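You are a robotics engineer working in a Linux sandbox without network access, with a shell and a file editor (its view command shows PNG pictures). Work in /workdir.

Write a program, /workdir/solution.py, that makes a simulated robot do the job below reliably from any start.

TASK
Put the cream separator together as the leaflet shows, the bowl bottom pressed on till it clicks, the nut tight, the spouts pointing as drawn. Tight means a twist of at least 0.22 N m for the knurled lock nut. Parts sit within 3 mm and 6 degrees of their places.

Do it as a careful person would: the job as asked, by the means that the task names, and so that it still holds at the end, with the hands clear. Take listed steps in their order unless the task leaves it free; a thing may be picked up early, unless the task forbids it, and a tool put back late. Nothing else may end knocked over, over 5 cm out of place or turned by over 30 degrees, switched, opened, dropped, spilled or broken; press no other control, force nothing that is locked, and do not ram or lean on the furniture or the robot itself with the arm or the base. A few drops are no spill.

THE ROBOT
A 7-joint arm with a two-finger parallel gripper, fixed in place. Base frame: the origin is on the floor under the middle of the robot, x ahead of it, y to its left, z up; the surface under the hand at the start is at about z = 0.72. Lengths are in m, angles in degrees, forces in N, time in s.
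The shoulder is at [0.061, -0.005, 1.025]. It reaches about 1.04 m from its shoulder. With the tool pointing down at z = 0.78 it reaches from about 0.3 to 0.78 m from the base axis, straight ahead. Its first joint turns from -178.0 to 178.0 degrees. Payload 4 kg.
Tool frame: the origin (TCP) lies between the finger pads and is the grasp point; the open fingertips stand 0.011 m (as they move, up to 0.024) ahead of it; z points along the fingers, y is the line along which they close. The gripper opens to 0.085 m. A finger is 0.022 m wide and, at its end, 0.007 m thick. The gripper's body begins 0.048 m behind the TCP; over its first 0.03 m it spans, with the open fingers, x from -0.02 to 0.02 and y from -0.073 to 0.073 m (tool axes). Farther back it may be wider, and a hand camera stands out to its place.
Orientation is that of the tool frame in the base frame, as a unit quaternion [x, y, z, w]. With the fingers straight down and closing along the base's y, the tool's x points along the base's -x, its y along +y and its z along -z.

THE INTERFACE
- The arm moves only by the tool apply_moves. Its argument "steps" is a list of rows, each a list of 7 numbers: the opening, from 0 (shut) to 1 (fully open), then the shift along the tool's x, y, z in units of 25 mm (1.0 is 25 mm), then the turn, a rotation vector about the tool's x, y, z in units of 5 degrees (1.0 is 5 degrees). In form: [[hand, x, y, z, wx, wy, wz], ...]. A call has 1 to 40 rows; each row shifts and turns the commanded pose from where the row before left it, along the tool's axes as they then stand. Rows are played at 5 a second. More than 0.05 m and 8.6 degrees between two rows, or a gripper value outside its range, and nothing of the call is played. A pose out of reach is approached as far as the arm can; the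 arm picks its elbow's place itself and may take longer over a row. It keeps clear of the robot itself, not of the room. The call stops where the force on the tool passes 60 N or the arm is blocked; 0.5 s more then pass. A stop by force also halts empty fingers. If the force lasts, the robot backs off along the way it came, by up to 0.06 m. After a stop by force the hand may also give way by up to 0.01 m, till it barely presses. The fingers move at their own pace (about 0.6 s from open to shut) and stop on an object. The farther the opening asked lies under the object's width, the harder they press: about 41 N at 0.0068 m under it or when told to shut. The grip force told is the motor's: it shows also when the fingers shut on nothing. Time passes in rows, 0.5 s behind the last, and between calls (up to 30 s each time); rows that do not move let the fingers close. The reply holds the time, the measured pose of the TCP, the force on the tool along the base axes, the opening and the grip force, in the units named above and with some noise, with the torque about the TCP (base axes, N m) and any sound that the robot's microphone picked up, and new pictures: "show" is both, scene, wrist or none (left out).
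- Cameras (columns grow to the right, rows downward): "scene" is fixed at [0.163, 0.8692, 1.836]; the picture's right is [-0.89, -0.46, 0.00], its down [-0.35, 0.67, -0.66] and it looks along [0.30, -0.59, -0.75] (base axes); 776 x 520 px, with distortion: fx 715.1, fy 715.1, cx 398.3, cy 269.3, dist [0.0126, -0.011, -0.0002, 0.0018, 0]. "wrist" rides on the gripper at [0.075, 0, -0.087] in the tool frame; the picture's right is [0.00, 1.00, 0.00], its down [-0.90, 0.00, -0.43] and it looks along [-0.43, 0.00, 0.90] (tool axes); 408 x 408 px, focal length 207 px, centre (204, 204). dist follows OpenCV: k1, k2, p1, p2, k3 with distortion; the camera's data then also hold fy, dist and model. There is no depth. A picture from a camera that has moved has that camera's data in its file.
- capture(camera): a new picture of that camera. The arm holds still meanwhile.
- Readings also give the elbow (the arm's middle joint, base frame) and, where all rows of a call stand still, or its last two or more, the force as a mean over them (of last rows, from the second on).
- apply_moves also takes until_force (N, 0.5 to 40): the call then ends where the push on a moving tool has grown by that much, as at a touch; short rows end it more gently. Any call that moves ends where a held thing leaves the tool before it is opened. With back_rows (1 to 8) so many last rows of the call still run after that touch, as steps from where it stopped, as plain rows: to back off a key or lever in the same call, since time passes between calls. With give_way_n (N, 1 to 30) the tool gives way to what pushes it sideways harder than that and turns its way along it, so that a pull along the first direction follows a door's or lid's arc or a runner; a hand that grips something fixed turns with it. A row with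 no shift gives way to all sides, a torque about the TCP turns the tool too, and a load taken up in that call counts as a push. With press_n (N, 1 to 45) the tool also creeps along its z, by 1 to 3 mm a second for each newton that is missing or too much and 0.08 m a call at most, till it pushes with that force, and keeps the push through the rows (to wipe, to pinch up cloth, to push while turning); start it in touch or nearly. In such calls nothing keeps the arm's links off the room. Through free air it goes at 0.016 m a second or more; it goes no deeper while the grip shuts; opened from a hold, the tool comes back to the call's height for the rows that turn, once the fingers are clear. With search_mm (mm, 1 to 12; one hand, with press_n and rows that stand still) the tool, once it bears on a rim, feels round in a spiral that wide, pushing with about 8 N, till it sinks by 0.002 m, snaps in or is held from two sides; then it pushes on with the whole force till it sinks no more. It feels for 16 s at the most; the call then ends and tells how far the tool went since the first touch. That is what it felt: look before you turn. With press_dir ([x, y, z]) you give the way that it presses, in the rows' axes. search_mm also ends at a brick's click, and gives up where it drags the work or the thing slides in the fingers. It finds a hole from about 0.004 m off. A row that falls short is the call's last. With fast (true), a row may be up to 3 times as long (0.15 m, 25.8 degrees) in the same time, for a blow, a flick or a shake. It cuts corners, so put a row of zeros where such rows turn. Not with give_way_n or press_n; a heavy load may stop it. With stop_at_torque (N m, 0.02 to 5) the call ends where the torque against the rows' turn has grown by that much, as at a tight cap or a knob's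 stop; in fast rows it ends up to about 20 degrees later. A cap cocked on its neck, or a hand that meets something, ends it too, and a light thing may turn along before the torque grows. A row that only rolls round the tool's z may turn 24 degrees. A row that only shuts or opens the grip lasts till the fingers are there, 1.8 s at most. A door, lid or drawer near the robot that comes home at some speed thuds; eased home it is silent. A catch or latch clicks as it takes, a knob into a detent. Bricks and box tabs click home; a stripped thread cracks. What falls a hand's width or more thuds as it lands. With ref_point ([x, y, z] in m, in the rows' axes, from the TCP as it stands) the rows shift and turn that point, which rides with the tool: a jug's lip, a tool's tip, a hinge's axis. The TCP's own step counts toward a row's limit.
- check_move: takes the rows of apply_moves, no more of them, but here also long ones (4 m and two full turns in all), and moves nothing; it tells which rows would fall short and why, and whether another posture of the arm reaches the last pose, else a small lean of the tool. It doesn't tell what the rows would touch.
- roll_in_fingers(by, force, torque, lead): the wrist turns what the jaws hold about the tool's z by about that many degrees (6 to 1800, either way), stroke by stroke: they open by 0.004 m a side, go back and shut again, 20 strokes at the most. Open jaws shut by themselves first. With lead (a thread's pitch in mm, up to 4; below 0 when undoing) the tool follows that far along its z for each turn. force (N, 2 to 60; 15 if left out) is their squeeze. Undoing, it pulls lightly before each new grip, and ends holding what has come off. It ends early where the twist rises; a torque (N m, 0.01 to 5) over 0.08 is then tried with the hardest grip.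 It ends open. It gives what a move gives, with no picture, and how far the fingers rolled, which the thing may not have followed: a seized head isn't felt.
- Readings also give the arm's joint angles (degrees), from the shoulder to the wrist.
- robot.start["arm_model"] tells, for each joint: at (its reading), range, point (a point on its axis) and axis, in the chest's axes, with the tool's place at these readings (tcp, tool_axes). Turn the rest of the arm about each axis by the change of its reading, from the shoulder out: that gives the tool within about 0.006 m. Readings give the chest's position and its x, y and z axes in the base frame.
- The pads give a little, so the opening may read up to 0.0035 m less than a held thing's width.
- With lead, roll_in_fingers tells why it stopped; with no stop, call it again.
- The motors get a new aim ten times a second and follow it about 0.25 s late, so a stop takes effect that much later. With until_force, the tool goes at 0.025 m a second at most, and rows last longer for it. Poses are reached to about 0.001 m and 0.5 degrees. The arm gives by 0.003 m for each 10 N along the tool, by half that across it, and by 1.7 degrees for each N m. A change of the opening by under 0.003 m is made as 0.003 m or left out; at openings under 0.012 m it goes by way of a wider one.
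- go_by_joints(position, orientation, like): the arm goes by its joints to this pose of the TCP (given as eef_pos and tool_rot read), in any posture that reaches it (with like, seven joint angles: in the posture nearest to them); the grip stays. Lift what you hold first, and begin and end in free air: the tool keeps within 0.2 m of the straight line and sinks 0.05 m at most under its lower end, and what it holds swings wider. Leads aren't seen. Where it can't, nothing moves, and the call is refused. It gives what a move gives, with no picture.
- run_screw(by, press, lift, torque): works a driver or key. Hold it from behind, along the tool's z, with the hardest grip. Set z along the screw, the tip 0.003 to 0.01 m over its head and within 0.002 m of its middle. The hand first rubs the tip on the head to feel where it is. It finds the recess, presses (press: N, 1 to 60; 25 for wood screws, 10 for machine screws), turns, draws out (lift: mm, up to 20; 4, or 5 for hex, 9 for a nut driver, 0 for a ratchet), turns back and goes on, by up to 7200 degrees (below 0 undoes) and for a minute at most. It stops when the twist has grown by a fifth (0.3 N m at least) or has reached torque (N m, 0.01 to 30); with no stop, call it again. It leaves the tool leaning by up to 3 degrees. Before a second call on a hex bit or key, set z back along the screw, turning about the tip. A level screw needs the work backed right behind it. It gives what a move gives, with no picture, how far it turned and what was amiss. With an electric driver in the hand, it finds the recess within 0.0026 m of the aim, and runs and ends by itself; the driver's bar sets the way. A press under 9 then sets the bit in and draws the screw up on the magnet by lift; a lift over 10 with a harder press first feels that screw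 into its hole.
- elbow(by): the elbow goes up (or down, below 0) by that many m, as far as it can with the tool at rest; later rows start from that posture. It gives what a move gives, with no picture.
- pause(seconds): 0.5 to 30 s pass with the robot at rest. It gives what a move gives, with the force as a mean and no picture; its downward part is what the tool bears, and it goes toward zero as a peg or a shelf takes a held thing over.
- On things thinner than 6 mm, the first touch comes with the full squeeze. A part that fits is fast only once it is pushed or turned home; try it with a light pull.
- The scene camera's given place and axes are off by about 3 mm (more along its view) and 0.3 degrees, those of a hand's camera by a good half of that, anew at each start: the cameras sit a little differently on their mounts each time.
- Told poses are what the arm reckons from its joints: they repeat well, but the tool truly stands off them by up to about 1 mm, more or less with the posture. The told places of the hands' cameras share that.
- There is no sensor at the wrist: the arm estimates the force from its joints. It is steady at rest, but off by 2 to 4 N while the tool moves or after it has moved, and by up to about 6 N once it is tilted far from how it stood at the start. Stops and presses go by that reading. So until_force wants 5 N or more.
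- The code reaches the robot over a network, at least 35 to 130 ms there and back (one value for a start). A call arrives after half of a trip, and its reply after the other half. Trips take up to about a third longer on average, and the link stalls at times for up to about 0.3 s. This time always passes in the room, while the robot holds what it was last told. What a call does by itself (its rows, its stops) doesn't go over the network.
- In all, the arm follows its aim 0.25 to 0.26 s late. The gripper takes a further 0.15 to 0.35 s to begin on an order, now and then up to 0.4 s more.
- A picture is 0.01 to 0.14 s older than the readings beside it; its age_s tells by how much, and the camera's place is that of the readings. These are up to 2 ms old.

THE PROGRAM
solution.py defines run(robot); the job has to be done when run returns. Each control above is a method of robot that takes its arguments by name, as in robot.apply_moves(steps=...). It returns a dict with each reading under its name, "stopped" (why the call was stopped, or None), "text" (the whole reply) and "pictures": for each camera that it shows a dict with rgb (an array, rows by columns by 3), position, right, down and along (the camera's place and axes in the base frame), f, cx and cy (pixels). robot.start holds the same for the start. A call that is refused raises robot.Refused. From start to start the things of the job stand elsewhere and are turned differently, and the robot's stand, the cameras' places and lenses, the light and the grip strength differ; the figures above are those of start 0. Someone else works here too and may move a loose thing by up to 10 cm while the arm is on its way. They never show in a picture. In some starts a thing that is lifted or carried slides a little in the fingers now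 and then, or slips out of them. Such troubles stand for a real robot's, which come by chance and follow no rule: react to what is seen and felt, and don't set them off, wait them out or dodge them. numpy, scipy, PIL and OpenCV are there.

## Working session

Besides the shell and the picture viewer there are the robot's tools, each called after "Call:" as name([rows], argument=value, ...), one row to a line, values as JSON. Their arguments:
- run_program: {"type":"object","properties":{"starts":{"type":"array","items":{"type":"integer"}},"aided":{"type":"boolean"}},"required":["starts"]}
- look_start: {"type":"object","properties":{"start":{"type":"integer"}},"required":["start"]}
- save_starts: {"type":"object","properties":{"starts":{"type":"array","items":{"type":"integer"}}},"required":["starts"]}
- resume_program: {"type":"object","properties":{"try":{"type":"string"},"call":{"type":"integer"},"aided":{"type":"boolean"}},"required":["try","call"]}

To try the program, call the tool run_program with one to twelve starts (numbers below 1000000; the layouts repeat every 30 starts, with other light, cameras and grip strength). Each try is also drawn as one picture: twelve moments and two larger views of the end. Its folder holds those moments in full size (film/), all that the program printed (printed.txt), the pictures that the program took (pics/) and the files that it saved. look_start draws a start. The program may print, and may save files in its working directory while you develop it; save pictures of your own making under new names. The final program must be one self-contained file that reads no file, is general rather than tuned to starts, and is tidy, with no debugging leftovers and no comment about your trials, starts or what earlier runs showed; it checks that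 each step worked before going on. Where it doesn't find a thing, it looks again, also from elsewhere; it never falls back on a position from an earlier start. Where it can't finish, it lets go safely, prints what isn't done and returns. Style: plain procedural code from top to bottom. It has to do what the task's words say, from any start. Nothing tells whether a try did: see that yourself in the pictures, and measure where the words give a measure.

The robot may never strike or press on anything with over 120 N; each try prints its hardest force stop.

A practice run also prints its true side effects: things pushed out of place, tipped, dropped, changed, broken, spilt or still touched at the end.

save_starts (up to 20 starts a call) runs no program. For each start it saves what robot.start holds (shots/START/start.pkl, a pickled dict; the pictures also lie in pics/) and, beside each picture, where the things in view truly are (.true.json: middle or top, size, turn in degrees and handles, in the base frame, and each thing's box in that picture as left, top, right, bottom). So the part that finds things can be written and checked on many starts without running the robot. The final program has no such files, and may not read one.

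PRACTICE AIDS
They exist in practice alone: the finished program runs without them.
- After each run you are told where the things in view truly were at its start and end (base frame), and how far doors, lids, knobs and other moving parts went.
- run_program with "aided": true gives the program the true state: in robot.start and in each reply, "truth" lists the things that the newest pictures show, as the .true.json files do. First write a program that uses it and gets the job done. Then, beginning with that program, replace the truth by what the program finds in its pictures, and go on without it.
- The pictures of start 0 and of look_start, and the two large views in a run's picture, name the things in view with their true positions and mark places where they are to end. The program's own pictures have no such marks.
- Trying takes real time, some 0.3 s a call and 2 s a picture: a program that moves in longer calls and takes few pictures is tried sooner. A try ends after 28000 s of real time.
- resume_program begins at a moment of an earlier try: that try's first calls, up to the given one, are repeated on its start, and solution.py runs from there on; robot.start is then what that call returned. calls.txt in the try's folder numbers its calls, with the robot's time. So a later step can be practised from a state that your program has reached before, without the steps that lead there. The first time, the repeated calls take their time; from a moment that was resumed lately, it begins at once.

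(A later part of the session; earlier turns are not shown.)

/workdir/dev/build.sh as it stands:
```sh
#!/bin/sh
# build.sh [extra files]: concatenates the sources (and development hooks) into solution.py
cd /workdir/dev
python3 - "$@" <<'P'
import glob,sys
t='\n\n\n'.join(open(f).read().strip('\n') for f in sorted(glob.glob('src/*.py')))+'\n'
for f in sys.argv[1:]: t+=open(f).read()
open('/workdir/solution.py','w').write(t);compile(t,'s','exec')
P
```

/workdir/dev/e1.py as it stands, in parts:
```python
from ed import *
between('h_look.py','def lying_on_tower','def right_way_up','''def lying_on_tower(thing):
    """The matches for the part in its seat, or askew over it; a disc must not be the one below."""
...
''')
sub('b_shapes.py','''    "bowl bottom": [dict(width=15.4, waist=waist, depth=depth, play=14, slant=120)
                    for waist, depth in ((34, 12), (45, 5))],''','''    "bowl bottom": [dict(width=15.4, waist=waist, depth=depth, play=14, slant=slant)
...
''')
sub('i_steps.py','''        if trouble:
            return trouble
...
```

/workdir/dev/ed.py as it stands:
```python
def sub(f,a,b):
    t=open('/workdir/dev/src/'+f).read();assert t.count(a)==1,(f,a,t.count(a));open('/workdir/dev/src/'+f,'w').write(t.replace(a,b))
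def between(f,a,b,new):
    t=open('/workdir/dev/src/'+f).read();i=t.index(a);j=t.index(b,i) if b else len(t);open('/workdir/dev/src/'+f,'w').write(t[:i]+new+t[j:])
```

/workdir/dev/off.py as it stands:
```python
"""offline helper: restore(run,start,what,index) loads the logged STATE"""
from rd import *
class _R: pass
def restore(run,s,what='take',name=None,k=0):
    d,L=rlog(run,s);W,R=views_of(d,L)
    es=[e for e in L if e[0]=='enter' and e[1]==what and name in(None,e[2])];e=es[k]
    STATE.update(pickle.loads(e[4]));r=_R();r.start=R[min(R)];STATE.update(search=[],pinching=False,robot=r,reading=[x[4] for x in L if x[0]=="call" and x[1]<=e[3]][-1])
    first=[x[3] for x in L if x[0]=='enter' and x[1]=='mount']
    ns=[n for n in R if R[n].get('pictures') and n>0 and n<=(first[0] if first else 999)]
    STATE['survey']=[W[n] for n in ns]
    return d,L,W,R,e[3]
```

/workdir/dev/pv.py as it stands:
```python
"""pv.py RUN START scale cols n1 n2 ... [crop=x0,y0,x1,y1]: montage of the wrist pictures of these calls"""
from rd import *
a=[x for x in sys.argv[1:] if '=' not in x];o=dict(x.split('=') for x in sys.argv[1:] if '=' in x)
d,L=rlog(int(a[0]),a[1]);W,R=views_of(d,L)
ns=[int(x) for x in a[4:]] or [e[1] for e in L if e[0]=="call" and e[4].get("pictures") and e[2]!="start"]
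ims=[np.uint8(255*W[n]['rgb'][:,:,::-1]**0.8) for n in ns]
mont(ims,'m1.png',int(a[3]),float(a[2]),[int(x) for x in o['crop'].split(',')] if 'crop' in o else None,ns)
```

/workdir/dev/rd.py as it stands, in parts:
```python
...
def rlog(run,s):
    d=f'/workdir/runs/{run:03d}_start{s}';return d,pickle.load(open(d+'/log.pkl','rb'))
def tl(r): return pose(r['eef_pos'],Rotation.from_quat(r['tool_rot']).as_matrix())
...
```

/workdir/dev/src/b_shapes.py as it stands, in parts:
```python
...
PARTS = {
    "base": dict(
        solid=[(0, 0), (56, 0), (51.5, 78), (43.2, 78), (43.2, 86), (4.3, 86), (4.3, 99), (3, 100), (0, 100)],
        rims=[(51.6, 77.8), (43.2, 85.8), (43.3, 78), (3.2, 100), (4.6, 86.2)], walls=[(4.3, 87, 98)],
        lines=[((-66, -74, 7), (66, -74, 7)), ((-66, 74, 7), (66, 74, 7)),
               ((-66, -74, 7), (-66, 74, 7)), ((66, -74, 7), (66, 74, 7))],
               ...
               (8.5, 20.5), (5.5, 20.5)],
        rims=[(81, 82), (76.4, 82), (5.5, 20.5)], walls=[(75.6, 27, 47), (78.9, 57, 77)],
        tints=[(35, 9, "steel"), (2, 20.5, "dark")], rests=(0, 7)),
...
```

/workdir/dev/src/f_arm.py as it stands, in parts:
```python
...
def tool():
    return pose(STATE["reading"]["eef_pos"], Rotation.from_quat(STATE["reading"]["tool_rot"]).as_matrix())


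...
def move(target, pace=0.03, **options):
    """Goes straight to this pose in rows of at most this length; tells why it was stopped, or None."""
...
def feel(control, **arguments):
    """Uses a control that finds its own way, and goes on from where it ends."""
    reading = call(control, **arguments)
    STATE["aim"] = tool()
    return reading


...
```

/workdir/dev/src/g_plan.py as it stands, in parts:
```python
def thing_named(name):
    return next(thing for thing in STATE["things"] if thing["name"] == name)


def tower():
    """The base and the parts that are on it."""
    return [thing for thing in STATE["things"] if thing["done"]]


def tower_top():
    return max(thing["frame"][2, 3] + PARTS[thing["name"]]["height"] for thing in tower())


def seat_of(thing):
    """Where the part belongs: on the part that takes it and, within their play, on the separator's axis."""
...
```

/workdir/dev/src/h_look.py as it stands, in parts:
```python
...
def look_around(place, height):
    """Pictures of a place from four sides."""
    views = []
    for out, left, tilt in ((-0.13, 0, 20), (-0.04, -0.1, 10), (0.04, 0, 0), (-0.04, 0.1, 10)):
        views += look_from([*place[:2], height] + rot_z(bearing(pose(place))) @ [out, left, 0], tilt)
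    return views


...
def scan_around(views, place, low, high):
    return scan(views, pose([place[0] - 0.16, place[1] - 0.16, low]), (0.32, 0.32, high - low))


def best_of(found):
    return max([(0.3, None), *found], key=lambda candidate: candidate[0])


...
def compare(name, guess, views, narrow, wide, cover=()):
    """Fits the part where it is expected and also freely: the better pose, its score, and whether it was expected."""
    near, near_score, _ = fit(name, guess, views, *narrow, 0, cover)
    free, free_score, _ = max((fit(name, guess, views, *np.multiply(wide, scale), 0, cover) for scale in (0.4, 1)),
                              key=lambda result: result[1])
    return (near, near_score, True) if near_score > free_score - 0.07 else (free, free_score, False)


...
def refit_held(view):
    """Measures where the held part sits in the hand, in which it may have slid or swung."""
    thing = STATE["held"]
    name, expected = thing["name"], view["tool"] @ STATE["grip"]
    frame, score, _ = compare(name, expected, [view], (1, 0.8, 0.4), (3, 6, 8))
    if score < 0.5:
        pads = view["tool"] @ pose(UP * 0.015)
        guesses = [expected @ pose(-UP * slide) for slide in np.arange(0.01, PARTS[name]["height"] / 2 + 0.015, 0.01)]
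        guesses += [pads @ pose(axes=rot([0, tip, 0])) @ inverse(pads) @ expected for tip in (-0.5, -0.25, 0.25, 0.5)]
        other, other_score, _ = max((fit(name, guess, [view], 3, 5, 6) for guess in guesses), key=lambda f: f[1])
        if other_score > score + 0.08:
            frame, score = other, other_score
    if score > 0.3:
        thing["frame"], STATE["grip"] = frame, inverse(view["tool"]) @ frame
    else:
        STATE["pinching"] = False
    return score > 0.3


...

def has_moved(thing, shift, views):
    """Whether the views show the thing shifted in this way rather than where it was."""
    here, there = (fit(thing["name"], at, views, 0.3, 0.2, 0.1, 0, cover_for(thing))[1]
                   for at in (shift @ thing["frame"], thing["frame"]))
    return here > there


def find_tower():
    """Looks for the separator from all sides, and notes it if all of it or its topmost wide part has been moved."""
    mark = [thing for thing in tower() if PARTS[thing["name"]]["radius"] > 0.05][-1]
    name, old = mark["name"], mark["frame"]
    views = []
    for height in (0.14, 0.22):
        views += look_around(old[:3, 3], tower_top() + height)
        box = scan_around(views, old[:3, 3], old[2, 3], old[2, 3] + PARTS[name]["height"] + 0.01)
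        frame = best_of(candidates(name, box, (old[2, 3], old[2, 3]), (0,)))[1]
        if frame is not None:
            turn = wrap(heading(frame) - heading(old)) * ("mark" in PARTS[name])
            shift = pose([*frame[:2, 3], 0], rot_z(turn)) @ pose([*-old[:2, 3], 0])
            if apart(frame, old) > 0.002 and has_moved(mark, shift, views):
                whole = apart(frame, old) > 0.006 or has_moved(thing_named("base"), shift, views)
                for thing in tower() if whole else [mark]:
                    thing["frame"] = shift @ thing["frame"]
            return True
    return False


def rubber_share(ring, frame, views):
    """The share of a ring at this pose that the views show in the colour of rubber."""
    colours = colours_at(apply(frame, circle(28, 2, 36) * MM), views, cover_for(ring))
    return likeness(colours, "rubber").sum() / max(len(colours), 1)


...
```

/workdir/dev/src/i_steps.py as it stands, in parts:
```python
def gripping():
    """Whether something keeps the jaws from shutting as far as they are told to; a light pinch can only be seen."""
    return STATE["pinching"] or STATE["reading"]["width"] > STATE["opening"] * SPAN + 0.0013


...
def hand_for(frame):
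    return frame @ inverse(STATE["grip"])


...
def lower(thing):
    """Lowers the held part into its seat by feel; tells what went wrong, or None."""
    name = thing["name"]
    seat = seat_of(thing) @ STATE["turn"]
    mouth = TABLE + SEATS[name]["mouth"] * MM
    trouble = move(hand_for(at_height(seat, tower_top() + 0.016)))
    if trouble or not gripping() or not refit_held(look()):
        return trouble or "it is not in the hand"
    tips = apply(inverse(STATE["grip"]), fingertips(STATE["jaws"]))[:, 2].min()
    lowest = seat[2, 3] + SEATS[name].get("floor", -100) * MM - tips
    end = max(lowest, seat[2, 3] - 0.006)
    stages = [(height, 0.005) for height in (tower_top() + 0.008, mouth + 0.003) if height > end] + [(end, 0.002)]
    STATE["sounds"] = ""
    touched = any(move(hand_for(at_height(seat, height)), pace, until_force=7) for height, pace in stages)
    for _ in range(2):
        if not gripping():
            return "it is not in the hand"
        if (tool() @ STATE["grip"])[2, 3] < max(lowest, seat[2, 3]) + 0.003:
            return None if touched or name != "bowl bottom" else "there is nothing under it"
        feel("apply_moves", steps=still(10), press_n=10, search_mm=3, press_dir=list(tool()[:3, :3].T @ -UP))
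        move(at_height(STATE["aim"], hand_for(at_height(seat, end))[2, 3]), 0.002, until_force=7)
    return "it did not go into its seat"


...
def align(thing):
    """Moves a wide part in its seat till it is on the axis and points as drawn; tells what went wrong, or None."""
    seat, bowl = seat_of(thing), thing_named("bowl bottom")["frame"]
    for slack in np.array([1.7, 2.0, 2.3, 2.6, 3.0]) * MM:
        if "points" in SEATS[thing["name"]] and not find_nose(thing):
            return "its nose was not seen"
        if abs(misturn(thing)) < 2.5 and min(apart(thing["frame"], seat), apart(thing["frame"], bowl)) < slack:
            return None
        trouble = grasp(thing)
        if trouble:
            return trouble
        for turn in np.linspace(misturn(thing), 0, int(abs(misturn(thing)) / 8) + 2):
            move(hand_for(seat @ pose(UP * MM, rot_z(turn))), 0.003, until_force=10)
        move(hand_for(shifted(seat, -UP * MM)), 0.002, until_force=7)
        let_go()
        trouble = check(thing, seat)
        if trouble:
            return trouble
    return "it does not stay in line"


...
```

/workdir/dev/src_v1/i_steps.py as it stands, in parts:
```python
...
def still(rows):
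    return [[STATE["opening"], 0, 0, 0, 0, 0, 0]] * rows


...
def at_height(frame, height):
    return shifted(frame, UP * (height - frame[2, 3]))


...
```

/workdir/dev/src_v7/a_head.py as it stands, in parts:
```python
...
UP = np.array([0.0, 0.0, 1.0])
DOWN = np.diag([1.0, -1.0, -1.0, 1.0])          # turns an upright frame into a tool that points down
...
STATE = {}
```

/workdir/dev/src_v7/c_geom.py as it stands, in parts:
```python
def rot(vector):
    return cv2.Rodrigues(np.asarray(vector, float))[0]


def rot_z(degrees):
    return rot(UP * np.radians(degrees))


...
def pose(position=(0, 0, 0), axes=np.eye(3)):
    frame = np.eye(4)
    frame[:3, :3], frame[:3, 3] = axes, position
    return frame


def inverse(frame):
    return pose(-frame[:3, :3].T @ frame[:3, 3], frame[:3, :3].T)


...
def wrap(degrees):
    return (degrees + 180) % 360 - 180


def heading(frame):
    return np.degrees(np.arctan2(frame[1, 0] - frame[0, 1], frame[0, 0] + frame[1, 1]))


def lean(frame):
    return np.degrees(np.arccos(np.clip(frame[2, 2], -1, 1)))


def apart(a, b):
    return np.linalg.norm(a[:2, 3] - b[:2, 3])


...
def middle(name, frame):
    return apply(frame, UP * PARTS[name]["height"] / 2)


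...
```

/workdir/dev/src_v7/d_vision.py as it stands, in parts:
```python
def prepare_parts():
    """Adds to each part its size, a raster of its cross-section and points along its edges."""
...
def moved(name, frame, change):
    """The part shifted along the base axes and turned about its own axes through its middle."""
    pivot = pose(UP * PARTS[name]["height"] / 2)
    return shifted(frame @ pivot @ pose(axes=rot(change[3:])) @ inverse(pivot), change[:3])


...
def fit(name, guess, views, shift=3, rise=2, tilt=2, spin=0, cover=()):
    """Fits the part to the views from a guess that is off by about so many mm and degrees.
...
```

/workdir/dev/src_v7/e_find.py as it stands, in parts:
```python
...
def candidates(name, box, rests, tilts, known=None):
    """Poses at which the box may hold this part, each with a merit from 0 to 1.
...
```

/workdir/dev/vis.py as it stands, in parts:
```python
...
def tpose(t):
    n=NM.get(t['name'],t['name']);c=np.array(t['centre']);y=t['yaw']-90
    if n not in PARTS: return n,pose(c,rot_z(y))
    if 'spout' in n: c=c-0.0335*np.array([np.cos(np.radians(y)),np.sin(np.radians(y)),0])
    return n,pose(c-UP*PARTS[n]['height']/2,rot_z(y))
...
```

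```bash
cd /workdir/dev; python3 - <<'P'
from rd import *
d,L=rlog(46,70);n=0
f=lambda f: f"({f[0,3]*1000:.1f},{f[1,3]*1000:.1f},{f[2,3]*1000:.1f})l{lean(f):.1f}h{heading(f):.0f}"
for e in L:
    if e[0]=='call':
        n=e[1]
        if 436<=n<=451 or 465<=n<=475:
            t=[(x['centre'],x['tilt']) for x in e[4].get('truth',[]) if x['name']=='milk tank'] if e[4].get('pictures') else ''
            print(n,e[2][:5],f(tl(e[4])@DOWN),round(e[4]['width']*1000,1),t,(e[4]['stopped'] or '')[:160] if n in(447,448,470,471) else '')
    if e[0]=='fit' and (436<=n<=451 or 465<=n<=475 or n in(463,489)) : print('      fit',e[1],e[4][:3],f(e[2]),'->',f(e[6]),round(e[7],2))
P
```

```text
436 apply (695.8,-487.6,810.0)l20.2h-40 5.6  
437 apply (695.8,-487.3,840.2)l20.2h-40 5.6  
438 apply (695.5,-487.7,879.5)l20.0h-40 5.6  
439 apply (695.9,-487.9,879.9)l20.2h-40 5.6 [([0.75, -0.433, 0.838], 0)] 
      fit milk tank (1, 0.8, 0.4) (746.2,-429.2,796.8)l0.2h179 -> (747.0,-429.7,797.2)l0.4h179 0.33
      fit milk tank (np.float64(1.2000000000000002), np.float64(2.4000000000000004), np.float64(3.2)) (746.2,-429.2,796.8)l0.2h179 -> (746.8,-429.5,802.0)l3.7h179 0.71
      fit milk tank (np.int64(3), np.int64(6), np.int64(8)) (746.2,-429.2,796.8)l0.2h179 -> (746.7,-429.4,802.3)l3.8h179 0.69
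440 go_by (679.9,-476.1,960.6)l20.1h-40 5.6  
441 go_by (595.9,-28.2,1039.4)l23.6h-13 5.6  
442 apply (595.9,-28.9,1039.5)l23.7h-12 5.6 [([0.62, 0.043, 0.997], 4)] 
      fit milk tank (1, 0.8, 0.4) (617.8,43.9,960.3)l0.1h-153 -> (617.8,44.3,960.1)l0.0h-153 0.58
      fit milk tank (np.float64(1.2000000000000002), np.float64(2.4000000000000004), np.float64(3.2)) (617.8,43.9,960.3)l0.1h-153 -> (618.5,45.3,959.4)l0.8h-153 0.6
      fit milk tank (np.int64(3), np.int64(6), np.int64(8)) (617.8,43.9,960.3)l0.1h-153 -> (619.7,44.6,958.0)l1.1h-153 0.59
      fit float chamber (2, 0.2, 0.1) (630.2,-35.2,889.9)l0.0h180 -> (630.2,-35.1,889.9)l0.0h180 0.78
443 apply (608.5,-108.3,1020.6)l23.8h-12 5.6  
444 apply (608.0,-108.5,1020.7)l23.7h-12 5.6 [([0.632, -0.037, 0.978], 4)] 
      fit milk tank (1, 0.8, 0.4) (629.9,-35.3,941.3)l0.0h-153 -> (629.6,-35.2,941.4)l0.1h-153 0.58
      fit milk tank (np.float64(1.2000000000000002), np.float64(2.4000000000000004), np.float64(3.2)) (629.9,-35.3,941.3)l0.0h-153 -> (632.0,-35.3,939.2)l1.7h-153 0.61
      fit milk tank (np.int64(3), np.int64(6), np.int64(8)) (629.9,-35.3,941.3)l0.0h-153 -> (629.1,-31.4,941.8)l2.9h-153 0.58
445 apply (608.5,-108.1,1012.4)l23.7h-12 5.6  
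446 apply (608.2,-108.0,1007.2)l23.7h-12 5.6  
447 apply (608.8,-108.3,1004.9)l23.9h-12 5.6  stopped in row 6: the force on the tool changed by as much as was asked; the commanded pose now lies on the row's line, as far along as the tool got
448 apply (608.0,-106.4,997.7)l24.1h-13 5.9  stopped in row 10: it sank and bears again, or is held from two sides; the commanded pose is now the measured one
449 apply (608.2,-106.6,997.6)l24.3h-13 5.9  
450 apply (608.9,-105.9,994.6)l24.8h-13 5.9  
451 apply (609.0,-105.9,994.6)l24.8h-13 5.9  
      fit float chamber (0.3, 0.2, 0.1) (630.0,-32.7,889.9)l0.0h180 -> (630.3,-32.4,889.8)l0.0h180 0.38
      fit float chamber (0.3, 0.2, 0.1) (630.2,-35.1,889.9)l0.0h180 -> (630.2,-33.0,889.7)l0.0h180 0.35
      fit base (0.3, 0.2, 0.1) (629.7,-33.7,719.8)l0.1h180 -> (629.6,-33.5,719.8)l0.1h180 0.4
      fit base (0.3, 0.2, 0.1) (629.8,-36.2,719.8)l0.1h180 -> (629.7,-35.9,719.8)l0.1h180 0.32
465 apply (595.1,-26.8,1039.7)l23.4h-12 5.6 [([0.619, 0.046, 0.997], 3)] 
      fit milk tank (1, 0.8, 0.4) (616.4,46.7,960.4)l0.4h-153 -> (616.6,47.0,960.3)l0.4h-153 0.58
      fit milk tank (np.float64(1.2000000000000002), np.float64(2.4000000000000004), np.float64(3.2)) (616.4,46.7,960.4)l0.4h-153 -> (617.3,47.9,959.5)l1.0h-153 0.6
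      fit milk tank (np.int64(3), np.int64(6), np.int64(8)) (616.4,46.7,960.4)l0.4h-153 -> (615.2,50.1,961.6)l2.9h-153 0.58
      fit float chamber (2, 0.2, 0.1) (630.0,-32.7,889.9)l0.0h180 -> (630.5,-31.9,889.9)l0.0h180 0.82
466 apply (608.4,-106.3,1021.1)l23.8h-12 5.6  
467 apply (607.9,-106.4,1021.2)l23.7h-12 5.6 [([0.632, -0.034, 0.978], 4)] 
      fit milk tank (1, 0.8, 0.4) (630.2,-33.0,941.6)l0.1h-153 -> (630.3,-32.9,941.7)l0.3h-153 0.59
      fit milk tank (np.float64(1.2000000000000002), np.float64(2.4000000000000004), np.float64(3.2)) (630.2,-33.0,941.6)l0.1h-153 -> (630.8,-32.3,941.3)l0.8h-153 0.59
      fit milk tank (np.int64(3), np.int64(6), np.int64(8)) (630.2,-33.0,941.6)l0.1h-153 -> (633.0,-32.5,939.0)l1.7h-153 0.62
468 apply (607.8,-105.9,1012.5)l23.7h-12 5.6  
469 apply (607.8,-106.0,1007.7)l23.8h-12 5.6  
470 apply (608.1,-106.4,1007.4)l23.9h-12 5.6  stopped in row 5: the force on the tool changed by as much as was asked; the commanded pose now lies on the row's line, as far along as the tool got
471 apply (606.3,-107.7,1000.7)l21.9h-13 5.6  stopped in row 10: it sank and bears again, or is held from two sides; the commanded pose is now the measured one
472 apply (606.2,-107.9,1000.6)l21.7h-13 5.6  
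473 apply (606.7,-106.2,1000.7)l22.0h-12 5.6  
474 apply (607.0,-105.5,1000.7)l21.9h-12 5.6  
475 apply (607.1,-105.1,1040.4)l21.9h-12 5.6  
```

```bash
cd /workdir/dev; python3 tw.py 46 69 400 | cut -c1-150 | head -40
```

```text
400 TRUE ski(1,0,798)+10d cre(0,1,868)+3d
401 TRUE ski(1,1,798)+10d cre(1,0,868)+0d
403    align cream spout -> None cpu 5.1
403    mount cream spout -> None cpu 29.9
413   model grasp bow(0.1,0.5) ski(-0.7,0.5) cre(0.5,0.7)
423 TRUE ski(1,0,798)+10d cre(0,-0,930)+3d
426     apply  stopped in row 14: the force on the tool changed b [ 0.4056 -0.1786  0.7705] [0. 1. 0.]
431 TRUE ski(1,0,798)+10d
437    find_tower  -> True cpu 5.6
445    take_off cream spout -> None cpu 33.7
445   model mount bow(0.1,0.5) ski(-0.7,0.5)
445   model align bow(0.1,0.5) ski(-0.7,0.5)
447   model grasp bow(0.1,0.5) ski(-0.7,0.5)
463 TRUE ski(1,-1,798)+0d
465    align skim milk spout -> None cpu 5.6
465    mount skim milk spout -> None cpu 5.6
465   model mount bow(0.1,0.5) ski(0.8,-0.1)
465   model put bow(0.1,0.5) ski(0.8,-0.1)
465   model grasp bow(0.1,0.5) ski(0.8,-0.1)
480 TRUE ski(1,-1,798)+0d cre(0,-1,896)+2d
483     apply  stopped in row 9: the force on the tool changed by [0.531  0.1333 0.9056] [-1. -0. -0.]
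484    put cream spout -> None cpu 2.1
487 TRUE ski(1,-1,798)+0d cre(0,0,868)+2d
487   model align bow(0.1,0.5) ski(0.6,0.1) cre(0.2,0.1)
489    align cream spout -> None cpu 1.3
489    mount cream spout -> None cpu 3.8
491   model mount bow(0.1,0.5) ski(0.6,0.1) cre(0.2,0.1)
491   model put bow(0.1,0.5) ski(0.6,0.1) cre(0.2,0.1)
491   model grasp bow(0.1,0.5) ski(0.6,0.1) cre(0.2,0.1)
509 TRUE ski(1,-1,798)+0d cre(0,0,868)+2d flo(0,0,914)
512     apply  stopped in row 9: the force on the tool changed by [0.5831 0.063  0.9291] [ 0. -1.  0.]
513    put float chamber -> None cpu 1.9
516 TRUE ski(1,-1,798)+0d cre(0,0,868)+2d flo(0,0,890)
516   model align bow(0.1,0.5) ski(0.6,0.1) cre(0.3,0.2) flo(-0.1,0.8)
516    align float chamber -> None cpu 0.0
516    mount float chamber -> None cpu 2.3
522   model mount bow(0.1,0.5) ski(0.6,0.1) cre(0.3,0.2) flo(-0.1,0.8)
522   model put bow(0.1,0.5) ski(0.6,0.1) cre(0.3,0.2) flo(-0.1,0.8)
522   model grasp bow(0.1,0.5) ski(0.6,0.1) cre(0.3,0.2) flo(-0.1,0.8)
542    put float -> None cpu 4.4
```

```bash
cd /workdir/dev; cat > t50.py <<'P'
from off import *
f=lambda f: f"({f[0,3]*1000:.1f},{f[1,3]*1000:.1f},{f[2,3]*1000:.1f})l{lean(f):.1f}"
d,L,W,R,n=restore(46,70,'lift','milk tank',0)
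for n in (439,442,444):
    v=W[n];ex=v['tool']@STATE['grip'];pad=v['tool'][:3,3]
    print(n,'true',[f(tpose(t)[1]) for t in R[n]['truth'] if t['name']=='milk tank'])
    for a in (-6,-4,-2,0,2,4,6):
        g=pose(pad)@pose(axes=rot(ex[:3,2]*np.radians(a)))@pose(-pad)@ex
        fr,sc,_=fit('milk tank',g,[v],1,0.8,0.4);print('  ',a,f(fr),round(sc,2))
P
python3 t50.py; python3 pv.py 46 70 1 3 439 442 444
```

```text
439 true ['(750.0,-433.0,797.0)l0.0']
   -6 (749.8,-434.2,796.6)l0.3 0.71
   -4 (749.5,-433.8,797.2)l0.0 0.71
   -2 (747.4,-429.8,796.6)l0.4 0.33
   0 (747.0,-429.7,797.2)l0.4 0.33
   2 (746.8,-429.3,797.6)l0.4 0.33
   4 (741.1,-426.1,796.7)l0.1 0.17
   6 (739.3,-423.3,796.9)l0.3 0.13
442 true ['(620.0,43.0,956.0)l0.0']
   -6 (623.0,41.5,955.0)l3.9 0.57
   -4 (622.6,41.7,955.3)l3.6 0.59
   -2 (622.1,41.7,955.8)l3.5 0.58
   0 (618.5,44.1,955.5)l3.7 0.28
   2 (617.8,44.1,955.6)l3.6 0.23
   4 (611.7,45.7,954.6)l3.8 0.19
   6 (611.0,45.1,954.5)l3.8 0.17
444 true ['(632.0,-37.0,937.0)l0.0']
   -6 (634.6,-38.1,936.4)l3.8 0.61
   -4 (634.3,-38.0,936.7)l3.6 0.63
   -2 (634.0,-38.0,937.0)l3.5 0.63
   0 (630.4,-35.2,936.6)l3.6 0.26
   2 (629.5,-35.3,937.0)l3.5 0.25
   4 (624.1,-33.8,935.7)l3.8 0.19
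   6 (622.8,-34.3,935.7)l3.8 0.15
```

View /workdir/dev/m1.png

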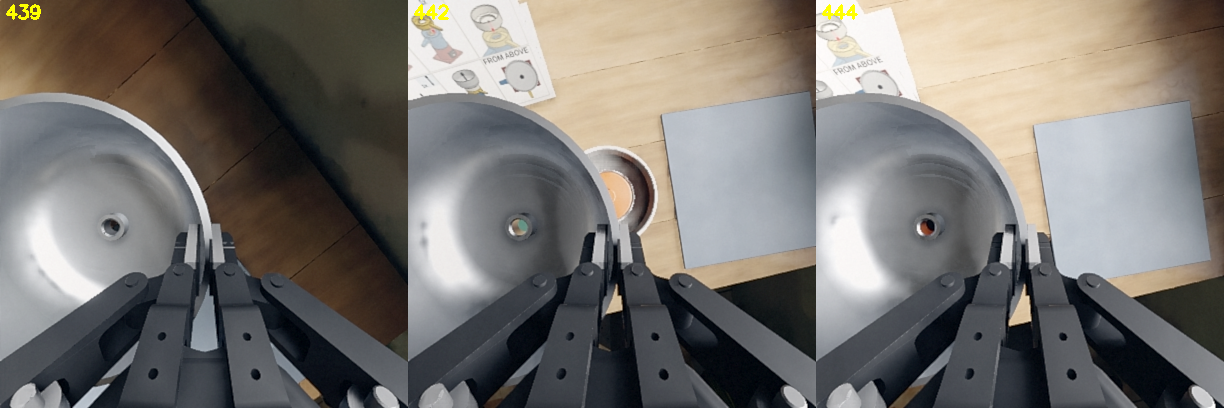

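```bash
cd /workdir/dev; python3 - <<'P'
from ed import *
sub('h_look.py','''    name, expected = thing["name"], view["tool"] @ STATE["grip"]
    frame, score, _ = compare(name, expected, [view], (1, 0.8, 0.4), (3, 6, 8))
''','''    name, expected = thing["name"], view["tool"] @ STATE["grip"]
    if "wall" in STATE["jaws"] and PARTS[name]["radius"] > 0.05:
        pivot = pose(view["tool"][:3, 3], expected[:3, :3])
        swivelled = {turn: pivot @ pose(axes=rot_z(turn)) @ inverse(pivot) @ expected for turn in range(-8, 9, 2)}
        merits = {turn: fit(name, guess, [view], 0.7, 0.8, 0.4)[1] - abs(turn) / 100 for turn, guess in swivelled.items()}
        expected = swivelled[max(merits, key=merits.get)]
    frame, score, _ = compare(name, expected, [view], (1, 0.8, 0.4), (3, 6, 8))
''')
P
./build.sh; cat > t51.py <<'P'
from off import *
import multiprocessing as mp
def one(a):
    run,s=a;d,L=rlog(run,s);out=[]
    for name in ('skim milk spout','cream spout','float chamber','milk tank'):
        for k in range(len([e for e in L if e[0]=='enter' and e[1]=='lift' and e[2]==name])):
            d,L,W,R,n=restore(run,s,'lift',name,k)
            m=min(x for x in R if x>n);t=[t for t in R[m]['truth'] if t['name']==name]
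            if not t or m>n+4: continue
            tr=tpose(t[0])[1];g=STATE['grip'].copy();j=STATE['jaws'];o=f'{s} {name[:5]} lean{lean(W[m]["tool"]@DOWN):.0f} ttilt{t[0]["tilt"]}'
            for jaws in ({},j):
                STATE.update(grip=g.copy(),jaws=jaws);ok=refit_held(W[m]);fr=STATE['held']['frame']
                o+=f' | {np.linalg.norm((middle(name,fr)-middle(name,tr))[:2])*1000:.1f} z{(fr-tr)[2,3]*1000:.1f} l{lean(fr):.1f}'+(f' h{wrap(heading(fr)-heading(tr)):.0f}' if 'spout' in name else '')
            out.append(o)
    return out
with mp.Pool(2) as p:
    for o in p.imap(one,[(46,s) for s in (60,61,62,63,64,65,66,67,68,69,70,73)]): print(*o,sep='\n')
P
python3 t51.py
```

```text
60 skim  lean0 ttilt0 | 0.6 z0.1 l0.3 h-0 | 0.6 z0.1 l0.3 h-0
60 cream lean0 ttilt0 | 0.9 z-0.9 l0.3 h1 | 0.9 z-0.9 l0.3 h1
60 float lean0 ttilt0 | 0.9 z-0.6 l0.4 | 0.9 z-0.6 l0.4
60 milk  lean23 ttilt7 | 1.6 z2.8 l9.1 | 1.6 z2.6 l9.2
61 skim  lean0 ttilt0 | 0.6 z-0.4 l0.3 h-1 | 0.6 z-0.4 l0.3 h-1
61 cream lean0 ttilt0 | 0.6 z-0.7 l0.1 h1 | 0.6 z-0.7 l0.1 h1
61 float lean0 ttilt0 | 0.2 z0.6 l0.1 | 0.2 z0.6 l0.1
61 milk  lean23 ttilt7 | 0.7 z1.5 l7.2 | 0.7 z1.5 l7.2
62 skim  lean0 ttilt0 | 0.1 z0.8 l0.2 h-0 | 0.1 z0.8 l0.2 h-0
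62 cream lean0 ttilt0 | 0.5 z-0.1 l0.1 h-0 | 0.5 z-0.1 l0.1 h-0
62 float lean0 ttilt0 | 0.5 z0.5 l0.2 | 0.5 z0.5 l0.2
62 milk  lean0 ttilt0 | 0.9 z0.6 l0.9 | 0.2 z0.3 l0.2
63 skim  lean0 ttilt0 | 0.6 z0.9 l0.3 h0 | 0.6 z0.9 l0.3 h0
63 cream lean9 ttilt9 | 0.9 z2.5 l9.0 h0 | 0.9 z2.5 l9.0 h0
63 float lean0 ttilt0 | 0.4 z-0.7 l0.1 | 0.4 z-0.7 l0.1
63 milk  lean0 ttilt0 | 1.0 z-0.1 l0.4 | 0.8 z-0.4 l0.2
64 skim  lean0 ttilt0 | 0.0 z0.1 l0.1 h-0 | 0.0 z0.1 l0.1 h-0
64 cream lean0 ttilt0 | 0.8 z-0.2 l0.2 h-1 | 0.8 z-0.2 l0.2 h-1
64 float lean0 ttilt0 | 0.8 z-0.1 l0.1 | 0.8 z-0.1 l0.1
64 milk  lean8 ttilt8 | 1.2 z1.3 l6.6 | 1.1 z1.3 l6.8
65 skim  lean0 ttilt0 | 0.3 z-0.2 l0.1 h-0 | 0.3 z-0.2 l0.1 h-0
65 cream lean0 ttilt0 | 0.5 z-0.1 l0.3 h1 | 0.5 z-0.1 l0.3 h1
65 float lean0 ttilt0 | 0.4 z-0.1 l0.5 | 0.4 z-0.1 l0.5
65 milk  lean0 ttilt0 | 0.9 z-0.3 l0.2 | 0.9 z-0.3 l0.2
66 skim  lean0 ttilt0 | 0.6 z0.4 l0.2 h-1 | 0.6 z0.4 l0.2 h-1
66 cream lean0 ttilt0 | 0.5 z-1.1 l0.1 h-0 | 0.5 z-1.1 l0.1 h-0
66 float lean0 ttilt0 | 0.8 z0.4 l0.1 | 0.8 z0.4 l0.1
66 milk  lean5 ttilt5 | 1.4 z3.0 l6.3 | 1.2 z0.1 l5.7
67 skim  lean0 ttilt0 | 0.2 z0.8 l0.4 h1 | 0.2 z0.8 l0.4 h1
67 cream lean0 ttilt0 | 0.6 z0.7 l0.3 h0 | 0.6 z0.7 l0.3 h0
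67 float lean0 ttilt1 | 0.1 z-0.6 l0.7 | 0.1 z-0.6 l0.7
67 milk  lean0 ttilt0 | 0.9 z-0.9 l0.8 | 0.7 z1.3 l0.8
68 skim  lean0 ttilt0 | 0.7 z-0.1 l0.1 h-1 | 0.7 z-0.1 l0.1 h-1
68 cream lean0 ttilt0 | 0.6 z-0.4 l0.0 h-1 | 0.6 z-0.4 l0.0 h-1
68 float lean0 ttilt0 | 0.4 z-1.0 l0.5 | 0.4 z-1.0 l0.5
68 milk  lean0 ttilt0 | 1.8 z2.1 l1.8 | 1.9 z1.0 l1.4
69 skim  lean0 ttilt0 | 0.5 z-0.0 l0.2 h-0 | 0.5 z-0.0 l0.2 h-0
69 cream lean0 ttilt0 | 0.3 z-0.5 l0.2 h-0 | 0.3 z-0.5 l0.2 h-0
69 cream lean0 ttilt1 | 0.7 z0.1 l0.7 h-3 | 0.7 z0.1 l0.7 h-3
69 cream lean0 ttilt0 | 0.3 z-0.3 l0.2 h-2 | 0.3 z-0.3 l0.2 h-2
69 float lean0 ttilt0 | 0.7 z0.0 l0.2 | 0.7 z0.0 l0.2
69 milk  lean6 ttilt7 | 1.4 z-1.0 l4.9 | 1.3 z-0.9 l4.9
70 skim  lean0 ttilt0 | 0.8 z-0.6 l0.6 h-0 | 0.8 z-0.6 l0.6 h-0
70 cream lean5 ttilt5 | 0.3 z2.3 l4.9 h0 | 0.3 z2.3 l4.9 h0
70 float lean20 ttilt1 | 0.4 z-0.4 l1.2 | 0.3 z0.0 l0.5
70 milk  lean20 ttilt0 | 2.2 z5.0 l3.7 | 1.0 z0.2 l0.0
70 milk  lean0 ttilt0 | 0.7 z2.1 l1.3 | 0.6 z2.3 l1.2
73 skim  lean0 ttilt0 | 1.1 z0.4 l0.3 h-1 | 1.1 z0.4 l0.3 h-1
73 cream lean0 ttilt0 | 0.9 z-0.4 l0.2 h-0 | 0.9 z-0.4 l0.2 h-0
73 float lean0 ttilt0 | 0.7 z0.3 l0.3 | 0.7 z0.3 l0.3
73 milk  lean22 ttilt8 | 1.4 z2.1 l8.2 | 1.4 z1.5 l8.2
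```

```bash
cd /workdir/dev; cat > t52.py <<'P'
from off import *
import multiprocessing as mp
T=PARTS['milk tank'];r0=list(T['rims'])
VAR=[[],[(8.5,20.5)],[(8.5,20.5),(5.5,20.4)],[(8.5,20.5),(11,9)],[(9,20.5)],[(8,20.5)]]
def one(a):
    run,s=a;d,L=rlog(run,s);out=[];name='milk tank'
    for k in range(len([e for e in L if e[0]=='enter' and e[1]=='lift' and e[2]==name])):
        row=[]
        for var in VAR:
            T['rims']=r0+var;prepare_parts()
            d,L,W,R,n=restore(run,s,'lift',name,k);errs=[]
            for m in sorted(x for x in R if x>n)[:3]:
                t=[t for t in R[m]['truth'] if t['name']==name][0]
                refit_held(W[m]);fr=STATE['held']['frame']
                errs.append((np.linalg.norm((middle(name,fr)-t['centre'])[:2])*1000,abs(middle(name,fr)[2]-t['centre'][2])*1000,abs(lean(fr)-t['tilt'])))
            row.append(errs[-1])
        out.append(row)
    return out
with mp.Pool(2) as p: A=np.array(sum(p.map(one,[(46,s) for s in (60,61,62,63,64,65,66,67,68,69,70,73)]),[]))
np.set_printoptions(precision=1,suppress=True,linewidth=150)
print(A[:,:,0].T);print(A[:,:,2].T);np.set_printoptions(precision=2);print(A.mean(0))
P
python3 t52.py
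```

```text
[[1.8 0.4 0.4 0.5 1.3 0.4 0.9 1.1 1.4 1.  0.3 1.2 1.4]
 [1.  0.3 1.6 0.2 1.3 0.6 2.1 1.8 1.1 1.  0.5 0.8 1.6]
 [1.  0.3 1.6 0.2 1.2 0.4 1.7 2.2 1.  1.1 0.5 0.8 1.5]
 [0.9 0.4 0.9 0.3 1.2 0.5 0.7 0.6 0.8 0.9 0.4 0.6 1.7]
 [1.7 0.8 1.3 0.4 1.2 0.3 1.6 1.5 0.9 1.  0.4 1.8 1.3]
 [1.2 0.3 1.  0.2 0.5 0.4 0.6 0.6 0.8 1.  0.6 0.2 1.8]]
[[2.7 0.1 0.8 0.5 1.3 0.9 0.1 1.3 0.8 2.  0.5 0.9 0.2]
 [0.3 0.3 1.3 0.6 1.2 0.9 1.2 0.2 0.3 1.9 0.6 0.9 2.2]
 [0.3 0.3 1.4 0.6 0.9 0.8 1.  1.4 0.8 2.  0.7 0.1 2.2]
 [0.2 0.3 0.2 0.4 1.3 0.9 0.6 0.3 0.5 0.1 0.5 0.2 0.4]
 [2.5 0.3 1.  0.4 1.3 0.7 0.9 1.3 0.7 1.9 0.3 1.2 0.5]
 [0.5 0.4 0.3 0.6 0.6 1.  0.6 0.4 0.3 0.3 0.7 0.2 0.5]]
[[0.94 1.21 0.92]
 [1.05 0.61 0.92]
 [1.05 0.83 0.97]
 [0.75 0.63 0.47]
 [1.09 0.9  1.01]
 [0.7  0.54 0.49]]
```

```bash
cd /workdir/dev; sed -i 's/^VAR=.*/VAR=[[(8,20.5),(11,9)],[(7.7,20.5)],[(8,20.5),(10,9)],[(8,20.5),(12,9)]]/' t52.py; python3 t52.py
```

```text
[[0.9 0.3 0.9 0.3 0.4 0.3 0.6 0.6 0.7 0.8 0.5 0.7 1.8]
 [1.1 0.3 0.8 0.3 0.3 0.4 0.6 0.6 0.6 1.  0.6 0.5 1.7]
 [1.2 0.3 1.  0.4 0.4 0.3 0.6 0.5 0.9 1.4 0.5 0.7 1.6]
 [1.1 0.3 1.2 0.1 0.6 0.5 0.7 0.9 0.9 0.8 0.7 0.7 1.9]]
[[0.4 0.4 0.2 0.5 0.5 0.8 0.6 0.4 0.4 0.1 0.6 0.2 0.6]
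 [0.5 0.3 0.2 0.6 0.5 0.6 0.5 0.3 0.2 0.1 0.8 0.1 0.5]
 [0.4 0.2 0.5 0.5 0.5 0.8 0.5 0.1 0.1 0.  0.7 0.6 0.3]
 [0.7 0.6 0.3 0.8 0.8 0.8 0.7 0.9 0.8 0.5 0.9 0.3 0.7]]
[[0.68 0.55 0.44]
 [0.69 0.55 0.41]
 [0.75 0.56 0.4 ]
 [0.79 0.8  0.67]]
```

```bash
cd /workdir/dev; python3 - <<'P'
from ed import *
sub('b_shapes.py','rims=[(81, 82), (76.4, 82), (5.5, 20.5)],','rims=[(81, 82), (76.4, 82), (5.5, 20.5), (7.8, 20.5)],')
between('h_look.py','def has_moved','def rubber_share','''def find_tower():
    """Looks for the separator from all sides, and notes it if all of it or its topmost wide part has been moved."""
    mark = [thing for thing in tower() if PARTS[thing["name"]]["radius"] > 0.05][-1]
    name, old = mark["name"], mark["frame"]
    views = []
    for height in (0.14, 0.22):
        views += look_around(old[:3, 3], tower_top() + height)
        box = scan_around(views, old[:3, 3], old[2, 3], old[2, 3] + PARTS[name]["height"] + 0.01)
        frame = best_of(candidates(name, box, (old[2, 3], old[2, 3]), (0,)))[1]
        if frame is not None:
            turn = wrap(heading(frame) - heading(old)) * ("mark" in PARTS[name])
            shift = pose([*frame[:2, 3], 0], rot_z(turn)) @ pose([*-old[:2, 3], 0])
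            here, there = (fit(name, at, views, 0.3, 0.2, 0.1)[1] for at in (frame, old))
            if apart(frame, old) > 0.002 and here > there:
                for thing in tower() if name == "base" or apart(frame, old) > 0.008 else [mark]:
                    thing["frame"] = shift @ thing["frame"]
            return True
    return False


''')
sub('h_look.py','''        swivelled = {turn: pivot @ pose(axes=rot_z(turn)) @ inverse(pivot) @ expected for turn in range(-8, 9, 2)}
        merits = {turn: fit(name, guess, [view], 0.7, 0.8, 0.4)[1] - abs(turn) / 100 for turn, guess in swivelled.items()}
        expected = swivelled[max(merits, key=merits.get)]
''','''        swivelled = {turn: pivot @ pose(axes=rot_z(turn)) @ inverse(pivot) @ expected for turn in range(-8, 9, 2)}
        merits = {turn: fit(name, at, [view], 0.7, 0.8, 0.4)[1] - abs(turn) / 100 for turn, at in swivelled.items()}
        expected = swivelled[max(merits, key=merits.get)]
''')
sub('h_look.py','in which it may have slid or swung','in which it may have slid, swivelled or swung')
sub('i_steps.py','''    for _ in range(2):
        if not gripping():
            return "it is not in the hand"
        if (tool() @ STATE["grip"])[2, 3] < max(lowest, seat[2, 3]) + 0.003:
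            return None if touched or name != "bowl bottom" else "there is nothing under it"
        feel("apply_moves", steps=still(10), press_n=10, search_mm=3, press_dir=list(tool()[:3, :3].T @ -UP))
        move(at_height(STATE["aim"], hand_for(at_height(seat, end))[2, 3]), 0.002, until_force=7)
''','''    for search in (False, True, True):
        if search:
            feel("apply_moves", steps=still(10), press_n=10, search_mm=3, press_dir=list(tool()[:3, :3].T @ -UP))
            move(at_height(STATE["aim"], hand_for(at_height(seat, end))[2, 3]), 0.002, until_force=7)
        if not gripping():
            return "it is not in the hand"
        if (tool() @ STATE["grip"])[2, 3] < max(lowest, seat[2, 3]) + 0.003:
            return None if touched or name != "bowl bottom" else "there is nothing under it"
''')
sub('i_steps.py','''    seat, bowl = seat_of(thing), thing_named("bowl bottom")["frame"]
''','''    seat = seat_of(thing)
    seat[:2, 3] = thing_named("bowl bottom")["frame"][:2, 3]
''')
sub('i_steps.py','min(apart(thing["frame"], seat), apart(thing["frame"], bowl)) < slack','apart(thing["frame"], seat) < slack')
P
./build.sh; python3 sm.py 46 63 | cut -c1-900; python3 sm.py 46 60 | cut -c1-700
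```

```text
* mount rubber ring -> None | 43:plan_grip>w6 d4.5 (28.4,0.2,22.1)l0.0h-90 | 47:plan_grip>w6 d4.5 (28.4,-0.0,22.1)l0.0h-90 | 52:grasp>None | 55:lift>None | 64:put>None | 77:sits_at>False | 85:sits_at>False | 85:check>it does not sit right | 85:centre>it does not sit right | 95:candidates>[(0.4, '(530.1,65.2,719.4)l1.1h-180')] | 95:find_tower>True | 103:sits_at>False | 103:candidates>[(0.66, '(522.5,70.5,818.8)l16.1h-1'), (0.27, '(532.5,107.8,879.2)l12.8h0')] | 103:find_again>True | 110:unhook>None | 123:check>None | 123:centre>None | 123:mount>None
* mount cone disc -> None | 123:plan_grip>w50 d8 (0.0,0.0,13.9)l0.0h-150 | 128:plan_grip>w50 d8 (0.0,0.0,13.9)l0.0h-150 | 133:grasp>None | 136:lift>None | 145:put>None | 148:sits_at>False | 160:check>None | 160:mount>None
* mount cone disc -> None | 182:plan_grip>w50 d8 (-0.0,-0.0,13.9)l0.0h-150 | 186:plan_grip>w50 d8 (0.0,0.0,13.9)l0.0h-140 | 191:grasp>None | 194:lift>None | 203:put>None | 206:sits_at>False | 216:check>None | 216:mount>None
* mount cone disc -> None | 216:plan_grip>w50 d8 (0.0,0.0,13.9)l0.0h-140 | 218:plan_grip>w50 d8 (0.0,0.0,13.9)l0.0h-140 | 223:grasp>None | 226:lift>None | 235:put>None | 238:sits_at>False | 248:check>None | 248:mount>None
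* mount rubber ring -> None | 45:plan_grip>w6 d4.5 (28.4,0.1,22.1)l0.0h-90 | 49:plan_grip>w6 d4.5 (28.4,-0.0,22.1)l0.0h-90 | 54:grasp>None | 56:[ stopped in row 3: the held thi] | 56:lift>stopped in row 3: the held thing left the tool; the commanded pose is now the measured on | 56:put>stopped in row 3: the held thing left the tool; the commanded pose is now the measured on | 67:candidates>[(0.5, '(580.4,-84.6,719.6)l1.1h180')] | 67:find_tower>True | 75:candidates>[(0.86, '(427.7,170.3,736.3)l1.6h0'), (0.29, '(555.1,4.3,751.8)l50.5h-0')] | 75:find_again>True | 75:plan_grip>w6 d4.5 (-28.4,0.0,22.1)l0.0h-90 | 78:plan_grip>w6 d4.5 (-28.4,0.0,22.1)l0.0h-90 | 83:grasp>None | 86:lift>None | 94:put
* mount bowl hood -> None | 276:plan_grip>w60 d8 (-0.0,-0.0,26.8)l0.0h-170 | 281:plan_grip>w60 d8 (-0.0,-0.0,26.8)l0.0h-170 | 286:grasp>None | 289:lift>None | 291:[thud the held thing left the tool; ] | 291:put>the held thing left the tool; the commanded pose is now the measured one | 303:candidates>[(0.48, '(580.2,-84.7,720.1)l0.8h-180')] | 303:find_tower>True | 311:sits_at>False | 311:candidates>[(0.33, '(629.4,-240.7,863.2)l18.2h0'), (0.26, '(672.4,-198.4,864.1)l30.1h-1'), (0.25, '( | 311:candidates>[] | 311:candidates>[] | 319:candidates>[(0.77, '(629.8,43.6,727.3)l0.2h-0')] | 319:candidates>[] | 319:candidates>[] | 319:find_again>True | 319:plan_grip>w60 d8 (-0.0,0.0,26.8)l0.0h-50 | 322
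* mount float chamber -> None | 430:turned_to_mark>('(579.0,-85.2,797.2)l0.6h90', (90.0), (0.72)) | 430:plan_grip>w4 d11 (-18.1,-49.8,39.5)l0.0h160 | 435:plan_grip>w4 d11 (-18.1,-49.8,39.5)l0.0h160 | 440:grasp>None | 441:[ stopped in row 4: the held thi] | 442:lift>it did not come along | 442:put>it did not come along | 452:candidates>[(0.76, '(581.1,-85.0,867.7)l0.1h179')] | 452:find_tower>True | 460:candidates>[(0.92, '(664.1,-259.9,726.8)l0.1h0')] | 460:candidates>[(0.26, '(700.5,-355.5,779.9)l94.9h-4')] | 460:find_again>True | 460:plan_grip>w4 d11 (-52.2,-9.2,39.5)l0.0h-80 | 463:plan_grip>w4 d11 (-52.2,-9.2,39.5)l0.0h-80 | 468:grasp>None | 471:lift>None | 480:put>None | 483:check>None | 
* mount tap pin -> None | 562:turned_to_mark>('(580.3,-84.8,798.3)l0.9h91', (90.6), (0.7)) | 566:turned_to_mark>('(579.1,-85.8,867.3)l0.6h180', (179.6), (0.76)) | 566:plan_grip>w19 d9 (-0.1,-0.1,102.4)l0.0h-140 | 569:plan_grip>w19 d9 (0.0,0.0,102.4)l0.0h-140 | 574:grasp>None | 577:lift>None | 579:[thud the held thing left the tool; ] | 579:put>the held thing left the tool; the commanded pose is now the measured one | 591:candidates>[(0.73, '(580.3,-84.2,918.1)l0.2h0')] | 591:find_tower>True | 599:candidates>[] | 599:candidates>[(0.56, '(543.7,149.7,736.5)l89.5h2')] | 599:candidates>[(0.34, '(545.2,57.6,763.0)l111.5h8'), (0.25, '(538.8,136.7,827.3)l177.2h72')] | 599:find_again>True | 599:plan
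```

```bash
cd /workdir/dev; ./build.sh hook.py
```

```text
(no output)
```

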